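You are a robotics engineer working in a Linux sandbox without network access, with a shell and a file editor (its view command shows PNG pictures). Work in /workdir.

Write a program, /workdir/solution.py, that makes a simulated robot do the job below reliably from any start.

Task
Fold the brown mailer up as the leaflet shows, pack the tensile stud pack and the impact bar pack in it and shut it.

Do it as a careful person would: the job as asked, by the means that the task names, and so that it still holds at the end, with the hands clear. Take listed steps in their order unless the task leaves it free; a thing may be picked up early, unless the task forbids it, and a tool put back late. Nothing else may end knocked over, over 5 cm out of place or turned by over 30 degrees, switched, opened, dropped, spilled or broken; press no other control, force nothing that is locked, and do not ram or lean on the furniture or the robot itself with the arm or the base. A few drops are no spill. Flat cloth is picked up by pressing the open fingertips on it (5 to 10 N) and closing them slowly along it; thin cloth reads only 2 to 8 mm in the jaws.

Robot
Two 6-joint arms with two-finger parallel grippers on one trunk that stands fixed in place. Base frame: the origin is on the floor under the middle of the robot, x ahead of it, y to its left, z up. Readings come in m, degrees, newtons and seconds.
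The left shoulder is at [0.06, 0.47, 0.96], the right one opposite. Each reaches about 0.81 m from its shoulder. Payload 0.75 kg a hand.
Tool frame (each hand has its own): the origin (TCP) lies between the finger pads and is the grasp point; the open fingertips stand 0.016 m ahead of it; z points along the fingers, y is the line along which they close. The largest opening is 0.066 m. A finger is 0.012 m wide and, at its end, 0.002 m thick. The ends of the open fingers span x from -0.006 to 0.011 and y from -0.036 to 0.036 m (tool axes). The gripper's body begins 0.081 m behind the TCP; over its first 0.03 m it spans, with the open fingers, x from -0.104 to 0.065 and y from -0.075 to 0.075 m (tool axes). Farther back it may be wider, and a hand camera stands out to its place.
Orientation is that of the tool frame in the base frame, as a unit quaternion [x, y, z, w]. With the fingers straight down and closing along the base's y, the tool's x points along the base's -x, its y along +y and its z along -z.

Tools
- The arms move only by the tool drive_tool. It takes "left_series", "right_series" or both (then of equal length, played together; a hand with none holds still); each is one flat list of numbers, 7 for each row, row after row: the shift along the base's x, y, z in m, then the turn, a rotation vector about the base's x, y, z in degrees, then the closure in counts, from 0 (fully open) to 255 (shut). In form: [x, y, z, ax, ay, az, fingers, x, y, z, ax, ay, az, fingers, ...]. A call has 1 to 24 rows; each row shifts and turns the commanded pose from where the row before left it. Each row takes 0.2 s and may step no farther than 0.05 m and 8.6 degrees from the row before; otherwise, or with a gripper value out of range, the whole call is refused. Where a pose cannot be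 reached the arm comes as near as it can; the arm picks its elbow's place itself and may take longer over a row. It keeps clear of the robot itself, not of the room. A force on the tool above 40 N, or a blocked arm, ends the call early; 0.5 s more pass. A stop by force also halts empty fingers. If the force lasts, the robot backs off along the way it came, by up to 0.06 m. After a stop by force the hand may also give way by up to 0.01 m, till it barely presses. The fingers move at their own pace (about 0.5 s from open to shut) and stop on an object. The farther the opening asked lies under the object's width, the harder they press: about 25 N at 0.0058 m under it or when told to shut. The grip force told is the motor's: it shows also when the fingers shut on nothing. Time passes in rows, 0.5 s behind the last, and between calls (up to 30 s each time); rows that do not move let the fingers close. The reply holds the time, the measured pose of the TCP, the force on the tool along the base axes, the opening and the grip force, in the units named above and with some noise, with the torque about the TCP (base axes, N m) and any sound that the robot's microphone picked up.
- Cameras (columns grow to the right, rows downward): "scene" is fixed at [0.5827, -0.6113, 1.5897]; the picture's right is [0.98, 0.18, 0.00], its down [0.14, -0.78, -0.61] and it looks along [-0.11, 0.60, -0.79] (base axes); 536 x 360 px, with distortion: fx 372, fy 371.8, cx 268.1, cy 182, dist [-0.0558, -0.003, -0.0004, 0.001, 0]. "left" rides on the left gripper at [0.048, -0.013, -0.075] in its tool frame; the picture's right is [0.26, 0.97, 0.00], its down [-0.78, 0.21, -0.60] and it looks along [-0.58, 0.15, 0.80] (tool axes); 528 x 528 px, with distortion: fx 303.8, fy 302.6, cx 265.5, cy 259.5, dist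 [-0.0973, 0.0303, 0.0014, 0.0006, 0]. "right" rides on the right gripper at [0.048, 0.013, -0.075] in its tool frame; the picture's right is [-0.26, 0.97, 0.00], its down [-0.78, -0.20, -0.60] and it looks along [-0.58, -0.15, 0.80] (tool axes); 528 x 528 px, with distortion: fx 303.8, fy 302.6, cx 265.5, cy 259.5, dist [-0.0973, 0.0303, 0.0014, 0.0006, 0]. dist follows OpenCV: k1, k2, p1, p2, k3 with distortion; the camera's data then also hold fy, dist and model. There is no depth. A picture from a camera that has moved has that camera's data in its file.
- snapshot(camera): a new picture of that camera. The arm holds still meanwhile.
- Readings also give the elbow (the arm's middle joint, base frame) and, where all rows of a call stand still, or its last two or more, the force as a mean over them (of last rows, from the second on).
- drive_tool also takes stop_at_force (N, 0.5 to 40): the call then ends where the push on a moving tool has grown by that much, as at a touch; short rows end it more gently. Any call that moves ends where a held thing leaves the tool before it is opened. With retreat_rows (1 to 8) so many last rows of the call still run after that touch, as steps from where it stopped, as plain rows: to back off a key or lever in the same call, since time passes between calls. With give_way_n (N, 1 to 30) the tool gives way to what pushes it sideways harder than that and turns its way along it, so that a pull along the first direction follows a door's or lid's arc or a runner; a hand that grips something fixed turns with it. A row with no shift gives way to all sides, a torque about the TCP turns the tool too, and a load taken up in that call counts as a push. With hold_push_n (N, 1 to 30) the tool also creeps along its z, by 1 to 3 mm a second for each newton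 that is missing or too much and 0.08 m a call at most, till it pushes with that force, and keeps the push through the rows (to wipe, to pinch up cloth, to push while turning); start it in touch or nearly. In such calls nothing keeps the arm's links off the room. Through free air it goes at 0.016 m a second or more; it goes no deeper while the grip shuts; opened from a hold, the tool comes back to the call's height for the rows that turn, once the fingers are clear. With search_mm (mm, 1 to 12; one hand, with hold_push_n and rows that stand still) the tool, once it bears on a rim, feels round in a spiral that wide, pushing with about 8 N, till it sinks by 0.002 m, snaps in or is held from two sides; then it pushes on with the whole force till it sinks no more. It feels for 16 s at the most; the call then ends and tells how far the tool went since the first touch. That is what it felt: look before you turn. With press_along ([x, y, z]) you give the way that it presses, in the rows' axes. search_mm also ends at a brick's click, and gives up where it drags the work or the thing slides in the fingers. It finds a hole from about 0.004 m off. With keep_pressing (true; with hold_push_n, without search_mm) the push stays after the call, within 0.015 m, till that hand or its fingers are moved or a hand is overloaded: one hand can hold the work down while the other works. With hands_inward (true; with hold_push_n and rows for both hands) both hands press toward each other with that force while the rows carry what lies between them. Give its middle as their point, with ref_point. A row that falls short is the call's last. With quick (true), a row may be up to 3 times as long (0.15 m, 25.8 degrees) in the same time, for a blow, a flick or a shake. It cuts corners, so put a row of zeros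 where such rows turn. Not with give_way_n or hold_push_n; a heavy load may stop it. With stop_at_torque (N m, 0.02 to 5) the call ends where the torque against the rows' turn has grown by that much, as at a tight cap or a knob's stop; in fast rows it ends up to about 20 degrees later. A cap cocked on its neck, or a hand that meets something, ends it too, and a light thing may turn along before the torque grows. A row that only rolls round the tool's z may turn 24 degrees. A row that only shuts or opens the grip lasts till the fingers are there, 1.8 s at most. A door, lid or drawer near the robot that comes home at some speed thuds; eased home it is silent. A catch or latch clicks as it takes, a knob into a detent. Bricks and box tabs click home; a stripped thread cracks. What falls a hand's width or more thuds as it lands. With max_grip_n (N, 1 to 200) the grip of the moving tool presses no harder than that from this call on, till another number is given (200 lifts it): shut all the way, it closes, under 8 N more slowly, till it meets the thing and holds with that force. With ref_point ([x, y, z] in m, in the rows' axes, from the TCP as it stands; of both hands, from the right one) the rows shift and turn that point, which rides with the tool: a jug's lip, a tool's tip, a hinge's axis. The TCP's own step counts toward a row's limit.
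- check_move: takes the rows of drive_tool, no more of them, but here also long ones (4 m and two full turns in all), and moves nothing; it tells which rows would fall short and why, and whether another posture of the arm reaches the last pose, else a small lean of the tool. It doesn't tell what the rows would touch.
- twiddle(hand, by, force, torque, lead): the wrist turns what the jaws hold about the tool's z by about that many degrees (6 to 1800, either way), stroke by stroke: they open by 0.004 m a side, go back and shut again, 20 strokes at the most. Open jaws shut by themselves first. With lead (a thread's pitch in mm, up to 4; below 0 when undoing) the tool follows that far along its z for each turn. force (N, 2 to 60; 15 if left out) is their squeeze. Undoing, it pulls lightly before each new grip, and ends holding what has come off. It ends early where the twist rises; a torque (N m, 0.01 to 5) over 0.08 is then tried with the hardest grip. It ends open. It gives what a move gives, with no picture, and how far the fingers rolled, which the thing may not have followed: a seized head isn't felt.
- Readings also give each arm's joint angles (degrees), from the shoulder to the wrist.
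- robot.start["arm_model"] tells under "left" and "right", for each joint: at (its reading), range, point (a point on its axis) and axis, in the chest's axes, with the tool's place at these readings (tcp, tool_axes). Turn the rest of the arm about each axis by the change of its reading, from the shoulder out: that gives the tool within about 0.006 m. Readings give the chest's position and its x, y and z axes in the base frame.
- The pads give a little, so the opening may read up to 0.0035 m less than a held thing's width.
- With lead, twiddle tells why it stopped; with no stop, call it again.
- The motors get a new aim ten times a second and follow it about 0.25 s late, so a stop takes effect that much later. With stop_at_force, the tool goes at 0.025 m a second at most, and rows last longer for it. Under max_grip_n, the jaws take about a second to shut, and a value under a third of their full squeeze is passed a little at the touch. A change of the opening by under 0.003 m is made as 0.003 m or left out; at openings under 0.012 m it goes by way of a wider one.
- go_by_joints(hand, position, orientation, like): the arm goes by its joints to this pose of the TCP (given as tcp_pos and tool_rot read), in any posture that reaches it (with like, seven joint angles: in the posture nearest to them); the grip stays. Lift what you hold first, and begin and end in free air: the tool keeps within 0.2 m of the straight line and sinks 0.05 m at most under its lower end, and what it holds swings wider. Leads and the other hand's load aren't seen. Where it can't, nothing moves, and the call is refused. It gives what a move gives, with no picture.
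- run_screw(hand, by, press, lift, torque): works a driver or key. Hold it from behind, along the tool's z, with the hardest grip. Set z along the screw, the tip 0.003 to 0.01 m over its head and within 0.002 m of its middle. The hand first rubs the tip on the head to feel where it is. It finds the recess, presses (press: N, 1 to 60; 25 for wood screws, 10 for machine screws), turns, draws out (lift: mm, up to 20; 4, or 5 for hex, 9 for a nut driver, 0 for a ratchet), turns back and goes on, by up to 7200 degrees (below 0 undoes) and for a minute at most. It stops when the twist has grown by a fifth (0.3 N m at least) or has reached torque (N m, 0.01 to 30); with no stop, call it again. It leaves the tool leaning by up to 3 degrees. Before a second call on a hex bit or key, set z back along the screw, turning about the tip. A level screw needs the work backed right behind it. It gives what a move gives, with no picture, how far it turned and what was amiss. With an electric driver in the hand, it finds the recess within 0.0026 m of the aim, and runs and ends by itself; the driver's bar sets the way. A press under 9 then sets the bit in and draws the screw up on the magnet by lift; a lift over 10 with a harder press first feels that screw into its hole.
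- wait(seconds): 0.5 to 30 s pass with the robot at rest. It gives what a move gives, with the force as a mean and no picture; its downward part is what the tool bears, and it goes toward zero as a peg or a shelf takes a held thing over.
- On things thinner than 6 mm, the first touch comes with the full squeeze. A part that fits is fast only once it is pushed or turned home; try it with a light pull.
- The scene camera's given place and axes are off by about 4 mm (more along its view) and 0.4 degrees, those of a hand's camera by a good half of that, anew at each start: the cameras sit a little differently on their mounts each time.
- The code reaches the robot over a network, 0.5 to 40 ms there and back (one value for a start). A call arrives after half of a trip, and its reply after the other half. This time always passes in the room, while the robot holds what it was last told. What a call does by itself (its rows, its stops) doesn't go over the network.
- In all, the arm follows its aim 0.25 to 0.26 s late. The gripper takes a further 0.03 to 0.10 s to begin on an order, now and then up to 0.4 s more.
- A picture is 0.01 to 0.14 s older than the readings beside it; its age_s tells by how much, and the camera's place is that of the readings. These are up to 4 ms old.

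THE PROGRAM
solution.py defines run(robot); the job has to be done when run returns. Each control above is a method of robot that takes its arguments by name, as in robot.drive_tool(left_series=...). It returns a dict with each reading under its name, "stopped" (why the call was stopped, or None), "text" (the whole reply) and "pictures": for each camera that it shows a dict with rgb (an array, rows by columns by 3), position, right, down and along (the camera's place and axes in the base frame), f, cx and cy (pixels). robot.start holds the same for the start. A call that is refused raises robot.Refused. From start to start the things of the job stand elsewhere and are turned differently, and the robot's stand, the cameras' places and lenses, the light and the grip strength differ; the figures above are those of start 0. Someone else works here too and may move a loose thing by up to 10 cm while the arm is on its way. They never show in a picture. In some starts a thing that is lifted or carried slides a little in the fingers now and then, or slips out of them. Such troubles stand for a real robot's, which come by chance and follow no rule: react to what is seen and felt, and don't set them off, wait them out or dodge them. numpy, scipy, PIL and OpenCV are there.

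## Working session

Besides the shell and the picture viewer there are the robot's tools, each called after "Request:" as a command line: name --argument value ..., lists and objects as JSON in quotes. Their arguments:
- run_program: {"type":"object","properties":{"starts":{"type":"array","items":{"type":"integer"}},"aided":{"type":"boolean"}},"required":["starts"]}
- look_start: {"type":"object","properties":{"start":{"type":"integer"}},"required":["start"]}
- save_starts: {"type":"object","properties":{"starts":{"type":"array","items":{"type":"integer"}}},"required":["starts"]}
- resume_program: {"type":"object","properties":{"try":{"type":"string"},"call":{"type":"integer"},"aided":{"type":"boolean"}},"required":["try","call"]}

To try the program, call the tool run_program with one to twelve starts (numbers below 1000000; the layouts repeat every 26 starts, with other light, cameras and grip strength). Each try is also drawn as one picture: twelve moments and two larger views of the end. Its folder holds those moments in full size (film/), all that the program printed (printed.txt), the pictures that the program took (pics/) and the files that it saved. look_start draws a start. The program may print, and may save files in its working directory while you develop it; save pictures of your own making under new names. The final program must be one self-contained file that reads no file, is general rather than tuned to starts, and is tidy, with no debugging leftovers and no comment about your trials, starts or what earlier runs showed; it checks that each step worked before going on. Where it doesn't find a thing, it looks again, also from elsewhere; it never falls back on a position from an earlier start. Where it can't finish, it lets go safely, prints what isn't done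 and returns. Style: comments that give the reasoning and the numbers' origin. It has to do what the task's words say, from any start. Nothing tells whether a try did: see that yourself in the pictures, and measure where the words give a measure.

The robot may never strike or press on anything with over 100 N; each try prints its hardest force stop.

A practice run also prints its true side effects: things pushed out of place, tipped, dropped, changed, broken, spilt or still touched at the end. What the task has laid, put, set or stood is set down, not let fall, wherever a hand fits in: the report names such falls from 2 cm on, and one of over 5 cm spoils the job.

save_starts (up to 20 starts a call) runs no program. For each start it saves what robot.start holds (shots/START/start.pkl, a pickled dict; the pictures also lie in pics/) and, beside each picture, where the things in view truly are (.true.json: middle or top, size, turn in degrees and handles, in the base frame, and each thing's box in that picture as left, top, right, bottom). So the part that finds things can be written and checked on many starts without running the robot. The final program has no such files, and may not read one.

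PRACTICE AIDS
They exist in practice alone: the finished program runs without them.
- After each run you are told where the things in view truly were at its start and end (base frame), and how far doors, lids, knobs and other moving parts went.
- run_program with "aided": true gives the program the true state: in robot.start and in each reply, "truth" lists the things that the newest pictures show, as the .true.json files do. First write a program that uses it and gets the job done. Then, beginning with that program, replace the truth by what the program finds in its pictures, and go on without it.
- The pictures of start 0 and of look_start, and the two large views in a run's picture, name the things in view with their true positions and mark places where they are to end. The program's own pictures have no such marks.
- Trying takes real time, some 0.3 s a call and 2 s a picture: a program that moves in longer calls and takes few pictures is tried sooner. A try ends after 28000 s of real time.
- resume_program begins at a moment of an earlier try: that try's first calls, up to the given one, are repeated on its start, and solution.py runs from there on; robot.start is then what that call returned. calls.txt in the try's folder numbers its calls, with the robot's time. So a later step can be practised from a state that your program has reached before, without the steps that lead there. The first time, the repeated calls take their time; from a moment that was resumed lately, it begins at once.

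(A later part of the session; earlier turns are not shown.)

```bash
cd /workdir; sed -n 85,130p src/b_robot.py; cat src/e_looking.py
```

```text
        shoulder, ahead = points[1], np.cross(axes[1], EZ)
        upper, fore = points[2] - shoulder, points[4] - points[2]
        a, b = norm(upper), norm(fore)
        wrist = T[:, :3, :3] @ apply(inverse(tool), points[4]) + T[:, :3, 3]
        d = wrist - shoulder
        azimuth = np.degrees(np.arctan2(d @ axes[1], d @ ahead))
        level = np.hypot(d @ axes[1], d @ ahead)
        span, dip = np.hypot(level, d[:, 2]), np.arctan2(-d[:, 2], level)
        upper_dip = dip - np.arccos(np.clip((span ** 2 + a * a - b * b) / (2 * span * a), -1, 1))
        fore_dip = dip + np.arccos(np.clip((span ** 2 + b * b - a * a) / (2 * span * b), -1, 1))
        upper_turn = np.degrees(upper_dip - np.arctan2(-upper[2], upper @ ahead))
        fore_turn = np.degrees(fore_dip - np.arctan2(-fore[2], fore @ ahead))
        waist = spin(EZ, azimuth)
        E = np.column_stack([axes[3], axes[4], np.cross(axes[3], axes[4])])
        M = E.T @ np.swapaxes(waist @ spin(axes[1], fore_turn), 1, 2) @ T[:, :3, :3] @ tool[:3, :3].T @ E
        roll_pitch_roll = np.degrees([np.arctan2(M[:, 1, 0], -M[:, 2, 0]), np.arccos(np.clip(M[:, 0, 0], -1, 1)),
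                                      np.arctan2(M[:, 0, 1], M[:, 0, 2])])
        q = np.column_stack([azimuth * axes[0][2], upper_turn, fore_turn - upper_turn, *roll_pitch_roll])
        elbow = shoulder + a * (np.cos(upper_dip)[:, None] * (waist @ ahead) - np.sin(upper_dip)[:, None] * EZ)
        return q, wrist, elbow, a + b - span

    def posture(self, T):
        return self.postures(T[None])[0][0]


class Arm:
    """One arm. The joints are commanded ahead of their goal by what sag, friction and a wanted push will take."""

    def __init__(self, hand, start):
        self.hand = hand
        self.nominal = self.chain = Chain(start['arm_model'][hand], np.array(start['chest position']) * 1000)
        self.offset = np.zeros(6)  # true joint angles less their readings; `chain` and `offset` get calibrated
        self.read(start)
        self.camera = Camera(start['pictures'][hand])
        self.camera_mount = inverse(self.reported) @ self.camera.pose
        self.sent = self.command = self.reported  # the robot's commanded pose now, and after the rows being built
        self.q_goal, self.closure = self.q, 0
        self.point, self.push = TIP, ZERO  # the point of the tool at work, and the force that it is to exert
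        self.pinching = False
        self.adrift = False  # whether `sent` has become uncertain
        # A Kalman filter for each joint follows its bias (degrees) and its friction (a factor on the model's).
        self.servo = np.c_[np.zeros(6), np.ones(6)]
        self.servo_cov = np.tile(np.diag([.2, .25]) ** 2, (6, 1, 1))
        self.friction = FRICTION
        self.q_stuck = self.q  # where each joint last came to rest
        self.direction, self.stroke, self.travelled = np.zeros(6), np.zeros(6), 0.
# ----------------------------------------------------------------------------------------------------------------------
# Looking at the mailer
# ----------------------------------------------------------------------------------------------------------------------

VIEW_TURNS = downward_turns(66, 11, 30)
STILL = .5  # seconds for the arm to come to rest, since a picture is older than its readings


def view_poses(cell, hand, target, distances, clearance):
    """Tool poses that show the target in the upper part of the picture, beyond the fingers; with joints and cost."""
    mount = cell.arms[hand].camera_mount
    T = np.concatenate([Waypoint(target, VIEW_TURNS, tip=apply(mount, unit((0, -.3, 1)) * d)).T for d in distances])
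    T = T[T[:, 2, 3] > cell.box[2, 3] + clearance]
    found, q, kept = margins(cell, hand, T, OPEN, card_points(cell.box, cell.angles), rank=np.zeros(len(T)))
    found['body'] = np.minimum(found['body'], found['finger']) - 20  # the card may not be quite where it is thought
    return T[kept], q, penalty(found)


def doubt_after(cell, camera, focus):
    """How uncertain a view would leave the mailer's pose and the creases in focus."""
    seen = sights(Mailer(cell.box, cell.angles), camera)
    if seen is None:
        return 99.
    J = seen.jacobian[:, [0, 1, 5] + [6 + CREASES.index(name) for name in focus]]
    information = (J.T * np.where(seen.silhouette, 1, .2) / 9) @ J + np.eye(J.shape[1]) / 25
    good_enough, weight = np.r_[.3, .3, .05, [.5] * len(focus)], np.r_[1, 1, 1, [3] * len(focus)]
    return np.log1p(np.diag(np.linalg.inv(information)) / good_enough) @ weight


def go_to_lookout(cell, hand, focus):
    """Of a dozen handy views from the hand's own side, takes the one that tells most."""
    arm = cell.arms[hand]
    T, q, cost = view_poses(cell, hand, apply(cell.box, (0, 25, 35)), (300, 370), 110)
    cost = cost + norm((T - PARK[hand])[:, :3, 3], axis=1) / 40 + (abs(q - arm.q_goal) * (1, 1, 1, 1, 1, .7)).max(1) / 50
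    eyes, rank, options = (T @ arm.camera_mount)[:, :3, 3], cost.copy(), []
    for _ in range(12):
        i = rank.argmin()
        options.append((cost[i] + doubt_after(cell, cell.hand_camera(hand, T[i]), focus), i))
        rank[norm(eyes - eyes[i], axis=1) < 50] += 3
        rank[i] = np.inf
    Hand(cell, hand).travel(T[min(options)[1]], OPEN)


def track(mailer, cameras, ranges, doubts, either=()):
    """Fits the mailer: first the panels whose creases are about known, then the others one by one, then all."""
    mailer.unknown = [name for state in either or [ranges] for name in state]
    fit(mailer, cameras, sliding(10, 10 / 3), (9, 6, 4, 3), doubts)
    mailer.unknown = []

    def borne_out(state):
        mailer.angles.update(state)
        return support(mailer, cameras, next(iter(state)), 2.5)

    if either:
        state = max(either, key=borne_out)
        mailer.angles.update(state)
        if state is not either[0]:  # a side wall that has sprung open: its narrow top is too small to be scanned
            outer, _, inner = state
            ranges = {**ranges, **{name: (state[name] - 24, state[name] + 24) for name in (outer, inner)}}
    for name in CREASES:
        if name in ranges:
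            scan_crease(mailer, cameras, name, *ranges[name])
    return fit(mailer, cameras, sliding(3, 1), (4, 3, 2, 2), {**doubts, **dict.fromkeys(ranges, 5.)})


def look(cell, ranges=None, hands=HANDS, move=True, slack=0, focus=(), doubts=None, either=()):
    """Brings the mailer's pose and creases up to date from new pictures.

    ranges   the creases that may have changed, each with (lowest, highest[, step]) of its angle
    slack    how far the mailer may have slid, if by more than a few mm
    either   the states that a double wall may be in, the hoped-for one first
    """
    ranges = ranges or {}
    if move:
        for hand in hands:
            go_to_lookout(cell, hand, [*ranges, *focus])
    cell.wait(STILL)
    cameras = [cell.snapshot(name) for name in (*hands, 'scene')]
    locked = [name for side in SIDES if side.hand in cell.latched for name in side.ears + side.walls]
    doubts = {**{name: 2. for name in CREASES if name not in locked}, **(doubts or {})}
    mailer = Mailer(cell.box, cell.angles)
    if slack:
        search(mailer, cameras[-1], places_near(cell.box, slack, 6, slack * .6, 3), 6)
    options = [(track(mailer, cameras, ranges, doubts, either), mailer)]
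    if options[0][0] < .68:  # a good fit meets over 0.8 of the silhouette
        # Someone may have moved the mailer, or a wall that isn't locked yet may have fallen back.
        moved = Mailer(cell.box, cell.angles)
        search(moved, cameras[-1], places_near(cell.box, 130, 8, 48, 4), 7)
        wide = {name: (min(angle, 0) - 24, 100, 3) for name, angle in cell.angles.items()
                if angle > 4 or name in ranges or name == 'lid'}
        wide.update({name: span for name, span in ranges.items() if span[1] > 100})
        for fallen in [Mailer(T, cell.angles) for T in (cell.box, moved.pose) if not cell.latched]:
            options.append((track(fallen, cameras, wide, doubts) - .05, fallen))
        options.append((track(moved, cameras, ranges, doubts, either), moved))
    mailer = max(options, key=lambda option: option[0])[1]
    cell.box, cell.angles = mailer.pose, mailer.angles


def glance(cell, hand):
    """Makes sure, just before a touch, that the mailer still lies where it was seen."""
    mailer = Mailer(cell.box, cell.angles)
    cameras = [cell.snapshot(hand), cell.snapshot('scene')]
    share = fit(mailer, cameras, sliding(4, 1.5), (5, 3, 2), dict.fromkeys(CREASES, 1.))
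    moved = difference(cell.box, mailer.pose)
    need(mailer.edges_seen < 40 or (share > .3 and norm(moved[:2]) < 5 and abs(moved[5]) < 2.5), 'the mailer has moved')


# ----------------------------------------------------------------------------------------------------------------------
# The first survey. The hands truly are some mm and degrees from their readings, which is too much for 2.8 mm card.
# ----------------------------------------------------------------------------------------------------------------------

BOARD_RISE = 6.6  # from the blank's mid-plane up to the board's top


def board_model(T):
    return Plate(T, BOARD_SIZE, (.6, .4, -1), .16)


def find_blank(cell, camera):
    """Seeks the flat blank wherever both hands could work on it."""
    blank = Mailer(cell.lying_at(330, 100, -45))
    if search(blank, camera, grid((190, 480, 11), (-60, 330, 11), (-130, 50, 4)), 9) < .4:
        return None
    return blank.pose if fit(blank, [camera], sliding(20), (5, 3, 2, 2)) > .4 else None


def find_surroundings(cell, camera):
    """The green mat lies under the blank and gives the bench's edges; the board with the packs lies to its right."""
    z = cell.box[2, 3]
    mat = Plate(shift(EZ * (z - SKIN)), MAT_SIZE, (-.5, 1, -.5), .12)
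    search(mat, camera, places_near(upright(cell.box[:3, 3], -45), 200, 10, 0, 1), 9, 80)  # the bench runs diagonally
    search(mat, camera, places_near(mat.pose, 20, 5, 15, 3), 7, 80)
    fit(mat, [camera], sliding(20), (4, 3, 2))
    board = board_model(shift(EZ * (z + BOARD_RISE)))
    places = grid((270, 490, 8), (-190, 90, 8), (0, 180, 6))
    places[:, :2] = apply(mat.pose, places * LEVEL)[:, :2]
    search(board, camera, places, 8, 60)
    fit(board, [camera], sliding(20), (4, 3, 2))
    cell.mat, cell.board = mat.pose, board.pose


def check_board(cell, camera):
    """The board is loose, so its place is checked whenever a camera has enough of it in view."""
    board = board_model(cell.board)
    share = fit(board, [camera], sliding(8), (12, 8, 5, 3, 2))
    if board.edges_seen < 40:
        return
    if share < .5 and search(board, camera, places_near(cell.board, 120, 6, 36, 4), 6, 60) > .45:
        share = fit(board, [camera], sliding(8), (8, 5, 3, 2))
    if share > .6 and np.diag(board.covariance)[:2].max() < 1:
        cell.board = board.pose


def calibration_poses(cell, hand):
    """Nine views of the blank that differ as much as they can in the joints' angles, in a handy order."""
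    arm = cell.arms[hand]
    T, q, cost = view_poses(cell, hand, apply(cell.box, (-30 if hand == 'left' else 30, 30, 0)), (200, 260, 320), 65)
    rays = (T @ arm.camera_mount - cell.box)[:, :3, 3]
    # Postures like those of the work, steep enough views, and none from over the trunk's plate.
    cost = (cost + (outside(abs(q[:, 3]), high=100) + outside(q[:, 2], 0, 138) + outside(q[:, 1], -12, 99)) / 3
            + outside(rays[:, 2] / norm(rays, axis=1), .45) * 50 + outside(T[:, 0, 3], PLATE_EDGE + 10) / 5)
    T, q = T[cost < cost.min() + 3], q[cost < cost.min() + 3]
    scaled = q / (25, 20, 25, 40, 30, 80)
    novelty, chosen = norm(scaled - scaled.mean(0), axis=1), []
    while len(chosen) < 9 and novelty.max() > 0:
        i = novelty.argmax()
        seen, apart = sights(Mailer(cell.box), cell.hand_camera(hand, T[i])), norm(scaled - scaled[i], axis=1)
        if seen and len(seen.pixels) > 130:
            chosen.append(i)
            novelty = np.minimum(novelty, apart)
        else:
            novelty[apart < .4] = 0
    here = arm.q_goal
    while chosen:
        i = chosen.pop(abs(q[chosen] - here).max(1).argmin())
        here = q[i]
        yield T[i]


def sight_blank(camera, box):
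    """The blank as it appears to a camera whose aim is known only to about ten degrees; None if it isn't found."""
    turns = grid((-10.5, 11, 1.5), (-10.5, 11, 1.5), (-12, 13, 3))
    R = rot(turns @ camera.pose[:3, :3].T)
    T = poses(R @ box[:3, :3], camera.eye + R @ (box[:3, 3] - camera.eye))
    scores = silhouette_scores(Mailer(box), camera, T, 8, 140)
    for _ in range(4):
        best = scores.argmax()
        blank = Mailer(T[best])
        if fit(blank, [camera], (20, 20, 20, 4, 4, 4), (18, 12, 9, 6, 4, 3, 2, 2)) > .7 and blank.edges_met > 60:
            return blank
        scores[(abs(turns - turns[best]) < (3.1, 3.1, 6.1)).all(1)] = -1
    return None


def gather_views(cell):
    views = []
    for name in HANDS:
        hand = Hand(cell, name)
        for T in calibration_poses(cell, name):
            if attempt(hand.travel, T, OPEN, 60):
                cell.wait(STILL)
                camera = cell.snapshot(name)
                views.append((camera, sight_blank(camera, cell.box)))
        hand.travel(PARK[name], OPEN, 60)
    return [(camera, blank) for camera, blank in views if blank]


# How far an arm may be off, by the robot's description: six joint offsets, the camera's shift and turn on its mount,
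# and the shift and tilt of the arm's stand. Then the same for the blank's x, y, z and yaw.
ARM_DOUBT = vec(1, 1, 1, 3, 3, 3, 2.5, 2.5, 2.5, .25, .25, .25, 4, 4, 3, .35, .35)
BLANK_DOUBT = vec(30, 30, 10, 3)


def calibrate(arms, views, box):
    """Each arm's (joint offsets, camera mount, stand) and the blank's pose that agree best; and each view's misfit."""
    floor = np.diag([.4, .4, .4, .1, .1, .1]) ** 2  # play in the joints, which no picture removes
    weights = [np.linalg.inv(np.linalg.cholesky(blank.covariance[:6, :6] + floor)) for _, blank in views]
    doubt = np.r_[ARM_DOUBT, ARM_DOUBT, BLANK_DOUBT]

    def unpack(x):
        fitted = {hand: (v[:6], pose(rot(v[9:12]), v[6:9]) @ arms[hand].camera_mount,
                         shift(v[12:15]) @ about(SHOULDER[hand], (*v[15:], 0)))
                  for hand, v in zip(HANDS, np.split(x[:-4], 2))}
        return fitted, pose(rot(EZ * x[-1]) @ box[:3, :3], box[:3, 3] + x[-4:-1])

    def misfits(x):
        fitted, true_box = unpack(x)
        rows = []
        for (camera, blank), weight in zip(views, weights):
            offset, mount, stand = fitted[camera.hand]
            true_camera = stand @ arms[camera.hand].nominal.pose(camera.q + offset) @ mount
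            rows.append(weight @ difference(blank.pose, camera.pose @ inverse(true_camera) @ true_box))
        return np.array(rows)

    x = least_squares(lambda x: np.r_[misfits(x).ravel(), x / doubt], 0 * doubt, loss='soft_l1', f_scale=2.).x
    return *unpack(x), norm(misfits(x), axis=1)


def survey(cell):
    """Finds the blank, the mat and the board, and calibrates both arms and the scene camera against the blank."""
    for hand in HANDS:
        cell.anchor(hand)
    for k in range(4):
        # Each further try takes the arms farther out of the scene camera's view.
        cell.move({hand: [Goal(shift((-15 * k, 0, 20 * k)) @ PARK[hand])] for hand in HANDS}, free=True)
        camera = cell.snapshot('scene')
        box = find_blank(cell, camera)
        if box is None:
            continue
        cell.box = box
        find_surroundings(cell, camera)
        views = gather_views(cell)
        camera, blank = cell.snapshot('scene'), Mailer(box)
        unmoved = fit(blank, [camera], sliding(3, 1), (3, 2)) > .4 and distance(blank.pose, box) < 3
        if unmoved and all(sum(view.hand == hand for view, _ in views) > 5 for hand in HANDS):
            break
    else:
        raise Setback('the flat mailer was not found')
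    fitted, box, misfit = calibrate(cell.arms, views, box)
    if misfit.max() > 6:  # standard deviations
        fitted, box, _ = calibrate(cell.arms, [view for view, error in zip(views, misfit) if error < 6], box)
    for hand, arm in cell.arms.items():
        arm.offset, arm.camera_mount, stand = fitted[hand]
        arm.chain = arm.nominal.moved(stand)
    cell.box = box
    fit(blank, [camera], (10, 10, 10, .4, .4, 1), (3, 2, 2))
    cell.scene_correction = box @ inverse(blank.pose)
    camera.pose = cell.scene_correction @ camera.pose
    find_surroundings(cell, camera)
```

```bash
cd /workdir; sed -n 1,330p src/h_packs.py
```

```text
# ----------------------------------------------------------------------------------------------------------------------
# The packs. They lie on the board at the edge of the right arm's reach, so a pack may first have to be nudged, or
# be set aside and taken anew.
# ----------------------------------------------------------------------------------------------------------------------

PADS = vec(4.5, 0, 11)  # the point of the tool that goes to a pack's middle
LEANS = np.arange(-50, 51, 5)  # of the hand along a pack
STOW = pose(DOWN, (280, -520, 1020))  # out of the scene camera's view of the bench
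# The height of a pack's middle above the blank's mid-plane, by what it lies on.
ON_BOARD, IN_BOX, ON_MAT, ON_BENCH = 15.1, 9.9, 7.1, 5.1


class Pack:
    """A pack's size, the size of its label and the tint of its top, and the place that it gets in the box frame."""

    def __init__(self, name, size, label_size, tint, place):
        self.name, self.size, self.label_size, self.tint, self.place = name, size, label_size, tint, place
        self.width, self.pose = size[1], IDENTITY
        self.points = np.stack(np.meshgrid(*[np.linspace(-d / 2, d / 2, int(d / 9) + 2) for d in size]), -1).reshape(-1, 3)
        self.seen = self.handy = self.packed = self.doubted = False
        self.moves = self.pushes = 0

    def at(self, T):
        moved = copy.copy(self)
        moved.pose = T
        return moved

    @property
    def centre(self):
        return self.pose[:3, 3]

    @property
    def cloud(self):
        return apply(self.pose, self.points)

    @property
    def solid(self):
        return Solid(self.pose, self.size / 2)

    def label(self):
        return Label(self.pose.copy(), self.label_size, self.tint)

    def by_near_end(self):
        """The pack as if its middle lay where it can be grasped nearest to the robot."""
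        towards = np.sign(self.pose[:3, 0] @ (SHOULDER['right'] - self.centre))
        return self.at(self.pose @ shift(EX * towards * min(self.size[0] / 2 - 16, 20)))


def the_packs():
    """The long pack goes along the back wall and the short one across in front of it. Both keep off the side walls,
    where the wings come down, and off the front wall, where the tuck flap does."""
    return [Pack('tensile stud pack', vec(110, 42, 17), vec(98.5, 30.7), (.65, -1, .35), upright((0, -5, 10), 0)),
            Pack('impact bar pack', vec(62, 48, 17), vec(55.8, 35.3), (.35, .65, -1), upright((30, -19, 10), 90))]


def other_pack(cell, pack):
    return next(other for other in cell.packs if other.name != pack.name)


def lies_within(T, half_size, points):
    return (abs(apply(inverse(T), points)[..., :2]) < half_size[:2]).all(-1)


def level_gap(points, T, half_size):
    """Distances from a cuboid as seen from above."""
    return box_gap(points, T, half_size + EZ * 99)


def rest_height(cell, points):
    grounds = (cell.board, BOARD_SIZE / 2), (cell.box, (92, 60)), (cell.mat, MAT_SIZE / 2)
    return cell.box[2, 3] + np.select([lies_within(*ground, points) for ground in grounds], (ON_BOARD, IN_BOX, ON_MAT),
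                                      ON_BENCH)


def view_pack(cell, pack, earlier):
    """A near, steep view of a pack, from another side than the earlier ones."""
    arm = cell.arms['right']
    T, q, cost = view_poses(cell, 'right', pack.centre, (200, 250, 300), 90)
    rays = (T @ arm.camera_mount)[:, :3, 3] - pack.centre
    far = norm(rays, axis=1)
    cost = cost + far / 40 + (norm(rays[:, :2], axis=1) / rays[:, 2]) ** 2 * 3 + abs(q - arm.q_goal).max(1) / 50
    for camera in earlier:
        cost = cost + outside(norm(rays / far[:, None] - unit(camera.eye - pack.centre), axis=1), .4) * 25
    Hand(cell, 'right').travel(T[cost.argmin()], OPEN)
    cell.wait(STILL)
    return cell.snapshot('right')


def whereabouts(cell, pack):
    """Where to look for a pack that isn't where it was last seen: first where the scene camera suggests."""
    Hand(cell, 'right').travel(STOW)
    label, places = pack.label(), grid((230, 760, 5), (-420, 300, 5), (0, 180, 8))
    label.pose[2, 3] = cell.box[2, 3] + 12
    x, y, _ = apply(inverse(cell.mat), places * LEVEL).T
    search(label, cell.snapshot('scene'), places[(x < BENCH_END - 40) & (y < 150)], 3, 24)
    yield label.pose
    for share in (0, .5, 1):
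        yield between(cell.board, cell.box, share)


def see_pack(cell, pack):
    """Finds a pack by its label. Glare hides the label in some views, so it takes others until one is convincing."""
    cameras, found, elsewhere = [], False, whereabouts(cell, pack)
    for k in range(7):
        if k > 1 and not found:
            pack.pose, pack.seen, cameras = next(elsewhere, cell.board), False, []
        pack.pose = upright((*pack.centre[:2], rest_height(cell, pack.centre)), yaw_of(pack.pose))
        camera = view_pack(cell, pack, cameras)
        cameras.append(camera)
        check_board(cell, camera)
        label = pack.label()
        if not pack.seen or search(label, camera, places_near(label.pose, 36, 3, 36, 4), 2.5, 32) < .5:
            search(label, camera, places_near(pack.pose, 130, 4, 88, 5), 2.5, 24)
        label.pose[2, 3] = rest_height(cell, label.pose[:3, 3])
        score = search(label, camera, places_near(label.pose, 12, 1.5, 6, 2), 2.5, 32)
        share = fit(label, [camera], (5, 5, .5, .3, .3, 4), (5, 3, 2, 2))
        found = score > .3 and share > .42
        if found:
            off_centre = norm(label.pose[:2, 3] - pack.centre[:2])
            pack.pose, pack.seen = upright(label.pose[:3, 3], yaw_of(label.pose)), True
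            if off_centre < 70 and share > .7 - .1 * k:
                return
    raise Setback(f'the {pack.name} was not found')


def see_at_hand(cell, pack):
    """Corrects the pose of a pack that is before or between the fingers; tells whether it was seen there."""
    label = pack.label()
    seen = fit(label, [cell.snapshot('right')], (4, 4, 1.5, 3, 3, 3), (25, 16, 10, 6, 3, 2)) > .45
    if seen:
        pack.pose = label.pose
    return seen


def finger_room(pack, solids):
    """The least room beside the middle of a pack's long sides."""
    points = apply(pack.pose, [(x, side * pack.width / 2, 0) for x in (-12, 0, 12) for side in (1, -1)])
    return min([99] + [level_gap(points, *solid).min() for solid in solids])


def board_beside(cell, centre):
    """The board is in the fingers' way only at a pack that lies lower than its top."""
    return [] if lies_within(cell.board, BOARD_SIZE / 2, centre) else cell.low_things()[:1]


def grasp_turn(lean, tilt, flip):
    return rot(EX * tilt) @ rot(EY * lean) @ frame(-EZ, EY * flip)


def carry_way(cell, pack, goal, path, gape):
    """Takes a pack across its width, carries it level along the path and sets it on the goal; in the base frame."""
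    swing = wrap(yaw_of(goal) - yaw_of(pack.pose), 180)
    choices = vec(*[(lean, tilt, flip, swing + half_turn) for lean in LEANS for tilt in (-8, -4, 0, 4, 8)
                    for flip in (1, -1) for half_turn in (-180, 0, 180) if abs(swing + half_turn) < 200])
    leans, tilts, _, swings = choices.T
    lying = rot(EZ * yaw_of(pack.pose))
    taking = np.array([lying @ grasp_turn(lean, tilt, flip) for lean, tilt, flip, _ in choices])
    holding = np.array([lying @ grasp_turn(lean, 0, flip) for lean, _, flip, _ in choices])  # the pads right the pack
    setting = spin(EZ, swings) @ holding

    def at(point, turns, opening=pack.width, beside=(), **options):
        return Waypoint(point, turns, opening, PADS, things=[*cell.tall_things(), *beside], world=True, **options)

    grasp, place = pack.centre + np.outer(abs(tilts) / 8, EZ * 1.5) - EZ * .5, goal[:3, 3] - EZ * .5
    cost = (leans / 25) ** 2 + (tilts / 4) ** 2 + (swings / 150) ** 2
    way = [at(grasp, taking, OPEN, back=75), at(grasp, taking, OPEN, back=30),
           at(grasp, taking, gape, board_beside(cell, pack.centre), cost=cost),
           at(grasp + EZ * min(25, path[0][2] - pack.centre[2]), taking)]
    way += [at(point, spin(EZ, swings * share) @ holding) for point, share in zip(path, (0, .25, .5, .75, 1, 1))]
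    return way + [at(place + EZ * 8, setting), at(place, setting, pack.width + 7),
                  at(place + EZ * 24, setting, pack.width + 7)]


def plan_carry(cell, pack, goal, path, others):
    loose = [other.solid for other in others if not other.packed]
    gape = OPEN if finger_room(pack, loose + board_beside(cell, pack.centre)) > 25 else pack.width + 10
    route = plan_rigid(cell, 'right', carry_way(cell, pack, goal, path, gape), (), [other.cloud for other in others])
    route.cost += 2 * BLOCKED * (finger_room(pack, loose) < 10)
    return route


def carrying_path(pack, via, goal):
    return np.vstack([np.linspace(pack.centre, via, 6)[1:], goal[:3, 3]]) * LEVEL


def plan_packing(cell, pack, others):
    """A pack may slip out, so it is carried over the bench as far as can be, and low until it is near the walls."""
    goal, options = cell.box @ pack.place, []
    for via in ((190, -20), (190, 30), (150, 20), (110, 10)):
        path = carrying_path(pack, apply(cell.box, (*via, 0)), goal)
        near = level_gap(path, cell.box, vec(BASE_X, BASE_Y, 0))
        path[:, 2] = cell.box[2, 3] + np.interp(np.minimum(near, np.r_[near[1:], 0] + 35), (70, 150), (85, 45))
        options.append((outside(apply(inverse(cell.mat), path)[:, 1], BENCH_EDGE + 30).mean(), path))
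    best = np.inf, None
    for risk, path in sorted(options, key=lambda option: option[0]):
        if best[0] < risk + 40:
            break
        route = plan_carry(cell, pack, goal, path, others)
        best = min(best, (route.cost + risk, route), key=lambda option: option[0])
        if route.cost > 3 * BLOCKED:  # no other path will mend that
            break
    return best[1]


def carry(cell, pack, route):
    """Checks the pack before the grasp, after the lift and before it is set down, as it may slide in the fingers."""
    hand, arm, planned = Hand(cell, 'right'), cell.arms['right'], pack.pose
    hand.arrive(route[:2])
    if not see_at_hand(cell, pack) and not pack.doubted:  # if it fails anew after another look, it is only glare
        pack.doubted = True
        raise Setback(f'the {pack.name} is not where it was seen')
    off = shift((pack.pose - planned)[:3, 3] * LEVEL)
    pack.pose, pack.doubted = off @ planned, False
    need(distance(off, IDENTITY) < 10, f'the {pack.name} has moved')
    if route[2].opening < OPEN:
        hand.grip(route[2].opening, 2)
    hand.move(off @ route[2].pose, speed=80, free=True)
    hand.settle()
    need(distance(arm.pose, arm.goal) < 7, f'the fingers do not get round the {pack.name}')

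    def held():
        return abs(arm.opening - pack.width) < 5

    def seat_now():
        pack.pose = arm.pose @ seat
        need(held(), f'the {pack.name} has slipped out')
        see_at_hand(cell, pack)
        return inverse(arm.pose) @ pack.pose

    hand.pinch(16)
    need(held(), f'the {pack.name} is not in the fingers')
    across = arm.pose[:3, 1] * LEVEL  # the jaws have centred it
    seat = inverse(arm.pose) @ shift(across * (across @ (arm.pose - pack.pose)[:3, 3])) @ pack.pose
    cell.carrying = True
    try:
        hand.move(off @ route[3].pose, speed=60, free=True)
        seat = seat_now()
        hand.move(*[station.pose for station in route[4:10]], speed=120, free=True)
        hand.settle()
        seat = seat_now()
        along = pack.pose[:3, 0] * LEVEL
        slid = (route[11].pose @ (seat - inverse(route[2].pose) @ planned))[:3, 3] @ along
        amend = shift(-along * np.clip(slid, -12, 12))
        hand.move(amend @ route[9].pose, amend @ route[10].pose, speed=100, free=True)
        hand.move(amend @ route[11].pose, speed=20, hold=1)
    except Setback:
        hand.grip(0, 2)
        if held():  # it goes back to where it came from
            k = 3 + np.argmin([distance(station.pose, arm.pose) for station in route[3:10]])
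            hand.move(*[station.pose for station in route[k:3:-1]], off @ route[3].pose, off @ route[2].pose, speed=60)
        raise
    finally:
        cell.carrying = False
        pack.pose = upright(apply(arm.pose, seat[:3, 3]), yaw_of(arm.pose @ seat))
    hand.release(pack.width + 7)
    hand.move(amend @ route[12].pose, speed=40, free=True)
    hand.move(hand.pose_at(hand.aim + EZ * 70), free=True)
    pack.moves += 1


def overhang(turns, normal, depth):
    """How far shut fingers, their lowest corner `depth` under an edge, reach towards it from their tip at the edge's
    height; and the height of that corner above the tip."""
    corners, edges = turns @ TIP_CORNERS.T, turns @ FINGER_EDGES.T
    lowest = corners[:, 2].min(1)
    rise = (lowest + depth)[:, None] - corners[:, 2]
    reach = -normal @ corners - np.minimum(0, (normal @ edges) * rise / np.maximum(edges[:, 2], .15))
    return np.where(rise > 0, reach, -99).max(1), lowest


def push_way(cell, point, normal, motion, deepest, down):
    """Shut fingers push a thing at a point of its upper edge through a motion (a pose for each share of it)."""
    turns = turns_within(62)

    def at(share, gap=0, up=0):
        X = motion(share)
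        facing = X[:3, :3] @ normal
        depth = np.interp(turns[:, :, 2] @ facing, (.4, .8), (deepest, 5))
        reach, lowest = overhang(turns, facing, depth)
        return Waypoint(apply(X, point) + np.outer(reach + gap, facing) + np.outer(up - depth - lowest, EZ), turns,
                        things=cell.tall_things(), cost=(1 + turns[:, 2, 2]) * 3, world=True,
                        force=(-down * EZ - 1.5 * facing) @ cell.box[:3, :3] * (gap == 0))

    return [at(0, 1, 55), at(0, 4, 16), at(0, 4), *map(at, (0, .25, .5, .75, 1)), at(1, 3, 16), at(1, 1, 55)]


def push_along(cell, route):
    hand = Hand(cell, 'right')
    hand.arrive(route[:2])
    for stations, speed in ((route[2:4], 20), (route[4:-2], 30), (route[-2:], 60)):
        hand.follow(stations, speed)


class Nudge:
    """A push on one side of a pack near a corner. By the friction under it, the pack turns about a point beyond its
    middle: by `angle`, or less where that would take it farther than `far`."""

    def __init__(self, pack, axis, side, end, angle, far):
        self.normal, along = pack.pose[:3, axis] * side, pack.pose[:3, 1 - axis] * end
        lever = pack.size[1 - axis] / 2 - 11
        radius = norm(pack.size[:2] / 2) ** 2 / lever
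        self.point = pack.centre + along * lever + self.normal * pack.size[axis] / 2 + EZ * pack.size[2] / 2
        self.centre, self.angle = pack.centre - along * radius, min(angle, np.degrees(far / radius))
        self.turn, self.effort = np.cross(self.normal, along) * self.angle, angle / 4

    def motion(self, share=1.):
        return about(self.centre, self.turn * share)


Move = namedtuple('Move', 'kind pack route goal cost')


def free_places(cell, pack, points, yaws, solids):
    """Which of these places have room for the pack, well inside the bench's edges and wholly on or off the board."""
    top = pack.points[pack.points[:, 2] > 5] @ np.swapaxes(spin(EZ, yaws), 1, 2) + points[:, None]
    level = (lies_within(cell.board, BOARD_SIZE / 2 - 20, points)
             | (level_gap(top, cell.board, BOARD_SIZE / 2).min(1) > 8))
    x, y, _ = apply(inverse(cell.mat), points).T
    return (level & (y > BENCH_EDGE + 25) & (y < 100) & (x < BENCH_END - 40)
            & np.all([level_gap(top, *solid).min(1) > 0 for solid in solids], 0))


def beyond_reach(pack):
    """By how much a pack lies too far out to be grasped. The hand reaches farthest where it can lean along the pack."""
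    out = (pack.centre - SHOULDER['right']) * LEVEL
    return norm(out) + 120 * (unit(out) @ pack.pose[:3, 1]) ** 2 - 728


def best_nudge(cell, pack):
    """The nudge that does most to bring a pack within reach and away from the other, or None."""
```

```bash
cd /workdir; sed -n 330,572p src/h_packs.py; cat src/j_job.py
```

```text
    """The nudge that does most to bring a pack within reach and away from the other, or None."""
    other = other_pack(cell, pack)

    def trouble(moved):
        pairs = () if other.packed else ((moved, other), (other, moved))
        return (max(beyond_reach(moved), -60) + 2 * outside(norm((moved.centre - SHOULDER['right'])[:2]), high=700)
                + sum(3 * outside(finger_room(a, [b.solid]), 24) for a, b in pairs))

    options, best = [], None
    for nudge in (Nudge(pack, axis, side, end, *amount) for axis in (0, 1) for side in (1, -1) for end in (1, -1)
                  for amount in ((12, 25), (22, 42), (32, 60), (45, 75))):
        moved = pack.at(nudge.motion() @ pack.pose)
        free = free_places(cell, pack, moved.centre[None], vec(yaw_of(moved.pose)), [(cell.box, vec(110, 70, 0))])[0]
        if free and abs(rest_height(cell, moved.centre) - moved.centre[2]) < 5 and trouble(moved) < trouble(pack) - 8:
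            gap = min(box_gap(apply(nudge.motion(share), pack.cloud), *other.solid).min() for share in (.5, 1))
            options.append((trouble(moved) + nudge.effort + 2 * outside(gap, 0), nudge))
    for merit, nudge in sorted(options, key=lambda option: option[0]):
        if best and merit > best[0]:
            break
        way = push_way(cell, nudge.point, nudge.normal, nudge.motion, 10, 2)
        route = plan_turning(cell, 'right', way, (), [other.cloud], 15)
        merit += route.cost / 3 + 25 * (route.cost > BLOCKED)
        if not best or merit < best[0]:
            best = merit, Move('nudge', pack, route, nudge.motion() @ pack.pose, route.cost)


def as_built(cell):
    """The cell as it will be when the packs go in."""
    if len(cell.latched) == 2:
        return cell
    later = copy.copy(cell)
    later.box = cell.lying_at(378, 51, -85)
    later.angles = {**dict.fromkeys(CREASES, 90.), **dict.fromkeys(('tuck',) + WINGS, 0.), 'lid': -20.}
    return later


def mailer_solids(cell):
    if cell.angles['back'] < 60:
        return []
    lid = cell.box @ pose(rot(EX * (cell.angles['back'] + cell.angles['lid'])), (0, BASE_Y, WALL_HEIGHT))
    return [Solid(cell.box, vec(100, 63, 60)), Solid(lid @ shift(EY * 86), vec(137, 86, 2))]


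def grasp_costs(cell, points, yaws, things, tilts=(0,)):
    """The cost of each lean and flip of the grasp, for a pack at each of these places."""
    R = spin(EZ, yaws)[:, None] @ [grasp_turn(lean, tilt, flip) for lean in LEANS for flip in (1, -1) for tilt in tilts]
    T = poses(R, points[:, None] - R @ PADS + EZ * 10).reshape(-1, 4, 4)
    cost, near = np.full(len(T), 999.), cell.arms['right'].chain.postures(T)[3] > 15
    if near.any():
        cost[near] = penalty(margins(cell, 'right', T[near], OPEN, avoid=(), things=things)[0])
    return (cost.reshape(len(points), -1, len(tilts)) + (vec(*tilts) / 4) ** 2).min(2) + np.repeat((LEANS / 35) ** 2, 2)


def setting_costs(cell, pack):
    """The cost of each lean and flip of the grasp where the pack is set down in the box."""
    goal = cell.box @ pack.place
    turns = [goal[:3, :3] @ grasp_turn(lean, 0, flip) for lean in LEANS for flip in (1, -1)]
    card = np.vstack([card_points(cell.box, cell.angles), other_pack(cell, pack).cloud])
    T = Waypoint(goal[:3, 3], turns, tip=PADS).T
    return penalty(margins(cell, 'right', T, pack.width + 7, card, avoid=(), things=())[0])


def lane(pack):
    """The room that the hand needs where it has to lean far to reach a pack."""
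    home, far = (SHOULDER['right'] - pack.centre) * LEVEL, np.interp(beyond_reach(pack), (-50, -20), (0, 1))
    return Solid(pose(frame(EZ, home), pack.centre + unit(home) * 70 * far), vec(45, 80, 0) * far)


def with_finger_room(pack, longer=0.):
    return Solid(pack.pose, pack.size / 2 + (8 + longer, 22, 0))


def spare_places(cell, pack, offset, solids):
    """Places (points, yaws) for the point of a pack that lies `offset` from its middle, out of the way of these solids
    and of the mailer's flaps now and later; and the cost of each grasp there once the mailer is built."""
    later, places = as_built(cell), grid((380, 671, 15), (-380, -59, 15), (0, 180, 20))
    places = places[norm(places[:, :2] - SHOULDER['right'][:2], axis=1) < 650]
    points, yaws = places * LEVEL, places[:, 2]
    points[:, 2] = rest_height(cell, points)
    flaps = [(cell.box, vec(125, 85, 0))] if later is cell else [(cell.box, vec(245, 145, 0)), (later.box, vec(255, 95, 0))]
    solids = [*solids, *flaps, (later.box @ shift(EY * 130), vec(150, 110, 0))]
    free = np.all([free_places(cell, pack, points + spin(EZ, yaws) @ offset * sign, yaws, solids) for sign in (1, -1)], 0)
    for i in np.flatnonzero(free):
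        free[i] = finger_room(pack.at(upright(points[i], yaws[i])), board_beside(cell, points[i])) > 22
    costs = [grasp_costs(cell, points[some], yaws[some], mailer_solids(later))
             for some in np.array_split(np.flatnonzero(free), free.sum() // 150 + 1) if len(some)]
    return points[free], yaws[free], np.vstack([np.zeros((0, 2 * len(LEANS))), *costs])


def joint_cost(there, elsewhere):
    """The cost of the best grasp that serves at both ends. Half a turn of the pack reverses the order of the grasps."""
    return np.minimum((there + elsewhere).min(1), (there + elsewhere[::-1]).min(1))


def places_aside(cell, pack, held):
    """The best places that the pack can be carried to now by the point `held`, and from there into the box later."""
    later, other = as_built(cell), other_pack(cell, pack)

    def onward(costs, one):
        setting = setting_costs(later, one)
        return np.minimum(joint_cost(costs, setting - setting.min()), 40)

    offset = apply(inverse(pack.pose), held.centre)
    points, yaws, there = spare_places(cell, pack, offset, [with_finger_room(other), lane(other)])
    here = grasp_costs(cell, held.centre[None], vec(yaw_of(held.pose)), mailer_solids(cell), (-8, -4, 0, 4, 8))[0]
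    total = joint_cost(there, here) + onward(there, pack) + norm(points - held.centre, axis=1) / 60
    if not (other.handy or other.packed):  # the bench is small, so a good place has to be left for the other pack
        *left_over, costs = spare_places(cell, other, ZERO, [])
        costs = onward(costs, other)
        for i, place in enumerate(zip(points, yaws)):
            taken = with_finger_room(pack.at(upright(*place)), norm(offset) + 5)
            total[i] += costs[free_places(cell, other, *left_over, [taken])].min(initial=40)
    for _ in range(6):
        if total.min(initial=np.inf) < 150:
            i = total.argmin()
            yield upright(points[i], yaws[i])
            total[i] = np.inf
            total += 3 * (yaws == yaws[i])


def best_aside(cell, pack, cost_after):
    """The move aside after which the pack is best off, and that cost."""
    held, best = pack.by_near_end() if beyond_reach(pack) > -5 else pack, (np.inf, None)
    for goal in places_aside(cell, pack, held):
        path = carrying_path(held, goal[:3, 3], goal) + EZ * (max(goal[2, 3], pack.centre[2]) + 24)
        route = plan_carry(cell, held, goal, path, [other_pack(cell, pack)])
        if route.cost < 80:
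            move = Move('aside', pack, route, goal, route.cost)
            best = min(best, (cost_after(pack.at(goal)), move), key=lambda option: option[0])
        if best[0] < 45:
            break
    return best


def choose_move(cell, pack):
    """The next thing to do so that the pack gets into the box."""
    later, other = as_built(cell), other_pack(cell, pack)
    in_the_way = [other] if later is cell or pack is cell.packs[0] else []  # the first pack will be gone by then
    route = plan_packing(later, pack, in_the_way)
    direct = Move('in', pack, route, later.box @ pack.place, route.cost)
    if direct.cost < (BLOCKED if pack.moves > 1 else 70 if later is cell else 45):
        return direct
    after, aside = best_aside(cell, pack, lambda moved: plan_packing(later, moved, in_the_way).cost)
    if after < min(direct.cost - 10, BLOCKED):
        return aside
    if direct.cost < BLOCKED:
        return direct
    crowded = not other.packed and finger_room(pack, [other.solid]) < 10
    nudged = [pack, other] if crowded else [pack] * bool(beyond_reach(pack) > -60)
    nudge = min(filter(None, [best_nudge(cell, one) for one in nudged]), key=lambda move: move.cost, default=None)
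    if not (nudge and nudge.cost < BLOCKED or other.packed) and other.moves < 2 and distance(pack.pose, other.pose) < 160:
        clearing = best_aside(cell, other, lambda moved: 0)[1]
        if clearing:
            return clearing
    return nudge if nudge and nudge.cost < 2 * BLOCKED else aside if aside and pack.moves < 3 else direct


def push_to_back(cell, pack):
    """There is no room for a finger between a pack and the wall, so the long pack is set down in the middle, and two
    fingers side by side slide it squarely against the back wall."""
    hand, T = Hand(cell, 'right'), inverse(cell.box) @ pack.pose
    x, askew = np.clip(T[0, 3], -25, 25), wrap(yaw_of(T), 180)
    y = T[1, 3] - (pack.width / 2 + 24 * abs(sin(askew))) / cos(askew)
    turns = np.array([rot(EX * lean) @ rot(EY * tilt) @ frame(-EZ, EX * flip)
                      for lean in range(-20, 31, 5) for tilt in (-4, 0, 4) for flip in (1, -1)])
    way = [Waypoint((x, *point), turns, 44, normal=EY, cost=(turns[:, 0, 2] * 20) ** 2, things=cell.tall_things())
           for point in ((y - 3, 90), (y - 6, 36), (y - 6, 9), (16, 9), (5, 40), (0, 90))]
    route = hand.plan(way, most_turn=20)
    hand.arrive(route[:3])
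    hand.follow(route[3:4], 25, hold=1)
    hand.follow(route[4:], free=True)
    pack.pose = cell.box @ shift((x, 38, IN_BOX))
    pack.pushes += 1


def fetch(cell, pack):
    """Packs a pack if the mailer is ready for it; before that, only brings it to where it can be taken then."""
    ready, other, other_stirred = len(cell.latched) == 2, other_pack(cell, pack), True
    Hand(cell, 'left').park()
    for _ in range(7):
        see_pack(cell, pack)
        if ready and lies_within(cell.box, (96, 67), pack.cloud).all():
            if pack is not cell.packs[0] or pack.pushes > 2 or apply(inverse(cell.box), pack.cloud)[:, 1].min() > 12.5:
                pack.packed = True
                return
            push_to_back(cell, pack)
            continue
        if other_stirred and not other.packed:
            see_pack(cell, other)
        move = choose_move(cell, pack)
        need(move.cost < 2 * BLOCKED, f'the {pack.name} cannot be reached')
        if move.kind == 'nudge':
            push_along(cell, move.route)
            move.pack.pose = move.goal
        elif move.kind == 'in' and not ready:
            pack.handy = True
            return
        else:
            carry(cell, move.pack, move.route)
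        other_stirred = move.kind == 'nudge' or move.pack is other


BOARD_PUSH = 33  # well under the 50 mm that the board may end out of its place


def folding_room(board):
    """How far the board stays from the mailer's open sides at the places where it is folded."""
    places = vec((345, 185, -62), (360, 70, -86))
    return level_gap(laid(places, *footprint(dict(back=85, front=85))), board, BOARD_SIZE / 2).min()


def push_board(cell, merit, far):
    """Pushes the board by the middle of that side whose shift has most merit. Returns the shift."""
    normal, half = max(((cell.board[:3, k] * sign, BOARD_SIZE[k] / 2) for k in (0, 1) for sign in (1, -1)),
                       key=lambda side: merit(-side[0] * far))
    Hand(cell, 'left').park()
    way = push_way(cell, cell.board[:3, 3] + normal * half, normal, lambda share: shift(-normal * far * share), 5.5, 0)
    push_along(cell, Hand(cell, 'right').plan(way, most_turn=15, extra=[pack.cloud for pack in cell.packs]))
    cell.board = shift(-normal * far) @ cell.board
    return -normal * far


def make_room(cell):
    pushed = push_board(cell, lambda way: folding_room(shift(way) @ cell.board),
                        BOARD_PUSH - distance(cell.board, cell.board_home))
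    cell.board_pushed = cell.board_pushed + pushed
    for pack in cell.packs:
        pack.pose = shift(pushed) @ pack.pose
        see_pack(cell, pack)
    look(cell, slack=40)


def restore_board(cell):
    """Undoes the push that made room, if the board has since got near the limit."""
    for name in HANDS:
        Hand(cell, name).park()
    check_board(cell, cell.snapshot('scene'))
    if cell.board_pushed.any() and distance(cell.board, cell.board_home) > 42:
        push_board(cell, lambda way: -way @ cell.board_pushed, norm(cell.board_pushed))
        Hand(cell, 'right').park()


# ----------------------------------------------------------------------------------------------------------------------
# The job
# ----------------------------------------------------------------------------------------------------------------------

# A step names what it does, how to see that it is done, the stage that the mailer is positioned for first, and the
# creases that may have changed if it goes wrong. A step that only eases later ones isn't needed.
Step = namedtuple('Step', 'task action done stage creases needed', defaults=(None, (), True))


def steps_of(cell):
    def beyond(angle, *names):
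        return min(cell.angles[name] for name in names) > angle

    def walls_held():  # ears that are folded in keep their walls up
        return any(beyond(40, ear) for ear in EARS)

    def room_made():
        return folding_room(cell.board) > 0 or distance(cell.board, cell.board_home) > 22

    steps = [Step('make room', make_room, room_made, needed=False)]
    steps += [Step(f'bring the {pack.name} within reach', partial(fetch, pack=pack), partial(getattr, pack, 'handy'),
                   needed=False) for pack in sorted(cell.packs, key=lambda pack: norm(pack.centre - SHOULDER['right']))]
    steps += [Step('loosen the front wall', loosen_front, partial(beyond, 7, 'front'), 'loosen', ('front',)),
              Step('raise the back wall', raise_back, lambda: beyond(70, 'back') or walls_held(), 'back',
                   ('back', 'lid')),
              Step('raise the front wall', raise_front, lambda: beyond(72, 'front') or walls_held(), 'front', ('front',))]
    steps += [Step(f'fold the {side.hand} ears in', partial(fold_ears, side=side),
                   lambda side=side: not open_ears(cell, side), 'sides', side.ears) for side in (RIGHT, LEFT)]
    steps += [Step(f'roll the {side.hand} wall in', partial(latch_side, side=side),
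                   lambda side=side: side.hand in cell.latched, 'sides', side.walls) for side in (RIGHT, LEFT)]
    steps += [Step(f'pack the {pack.name}', partial(fetch, pack=pack), partial(getattr, pack, 'packed'), 'close')
              for pack in cell.packs]
    return steps + [
        Step('fold the wings in', fold_wings, lambda: beyond(25, 'lid') and beyond(70, *WINGS), 'close',
             ('lid',) + WINGS),
        Step('lower the lid', lower_lid, partial(beyond, 42, 'lid'), None, ('lid',), needed=False),
        Step('tuck the flap in', tuck_in, partial(beyond, 80, 'tuck'), None, ('lid', 'tuck')),
        Step('shut the lid', press_lid_home, lambda: cell.lid_pressed and beyond(177 - cell.angles['back'], 'lid'),
             None, ('lid',))]


def let_go(cell):
    """Takes the push off both hands, opens what they pinch, and draws them back; upward if nothing else works."""
    def free(hand, way):
        arm = hand.arm
        arm.q_goal, arm.push = arm.q, ZERO
        attempt(cell.drive, {hand.name: [arm.row()]})
        if arm.pinching:
            hand.release(min(OPEN, arm.opening + 12))
        hand.leave(way)

    cell.holder, stuck = None, [Hand(cell, name) for name in HANDS]
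    for way in (None, None, EZ * 60):
        stuck = [hand for hand in stuck if not attempt(free, hand, way)]


def recover(cell, creases):
    """After a setback, finds out what has become of the mailer and of the creases that were being worked on."""
    let_go(cell)
    options = dict(ranges={name: (cell.angles[name] - 40, cell.angles[name] + 40, 3) for name in creases})
    for side in SIDES:
        if creases == side.walls and cell.angles[side.outer] > 80:
            options = dict(either=(side.rolled, side.sprung))
    need(any(attempt(look, cell, slack=18, **options) for _ in range(3)), 'the hands cannot get clear to look')


def carry_out(cell, step):
    cell.ease, cell.wariness, trouble = 1., 0, 'the card does not stay'
    for _ in range(4 if step.needed else 2):
        if step.done():
            return
        creases = ()
        try:
            if step.stage:
                position(cell, step.stage)
            creases = step.creases
            step.action(cell)
        except (Setback, cell.robot.Refused) as setback:
            trouble = setback
            recover(cell, creases)
    need(step.done() or not step.needed, trouble)


def take_stock(cell):
    survey(cell)
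    cell.packs = the_packs()
    for pack in cell.packs:
        pack.pose = cell.board
        see_pack(cell, pack)
    cell.board_home = cell.board
    look(cell)


def run(robot):
    cell, steps = Cell(robot), None
    try:
        take_stock(cell)
        steps = steps_of(cell)
        while steps:
            carry_out(cell, steps[0])
            steps.pop(0)
    except Exception as error:  # whatever has gone wrong, the hands mustn't be left on the work
        undone = 'the whole job' if steps is None else '; '.join(step.task for step in steps if step.needed)
        print(f'Stopped: {error}. Not done: {undone}.')
        with suppress(robot.Refused):
            let_go(cell)
        return
    if not attempt(restore_board, cell):
        let_go(cell)
    print('The mailer is folded, packed and shut.')
```

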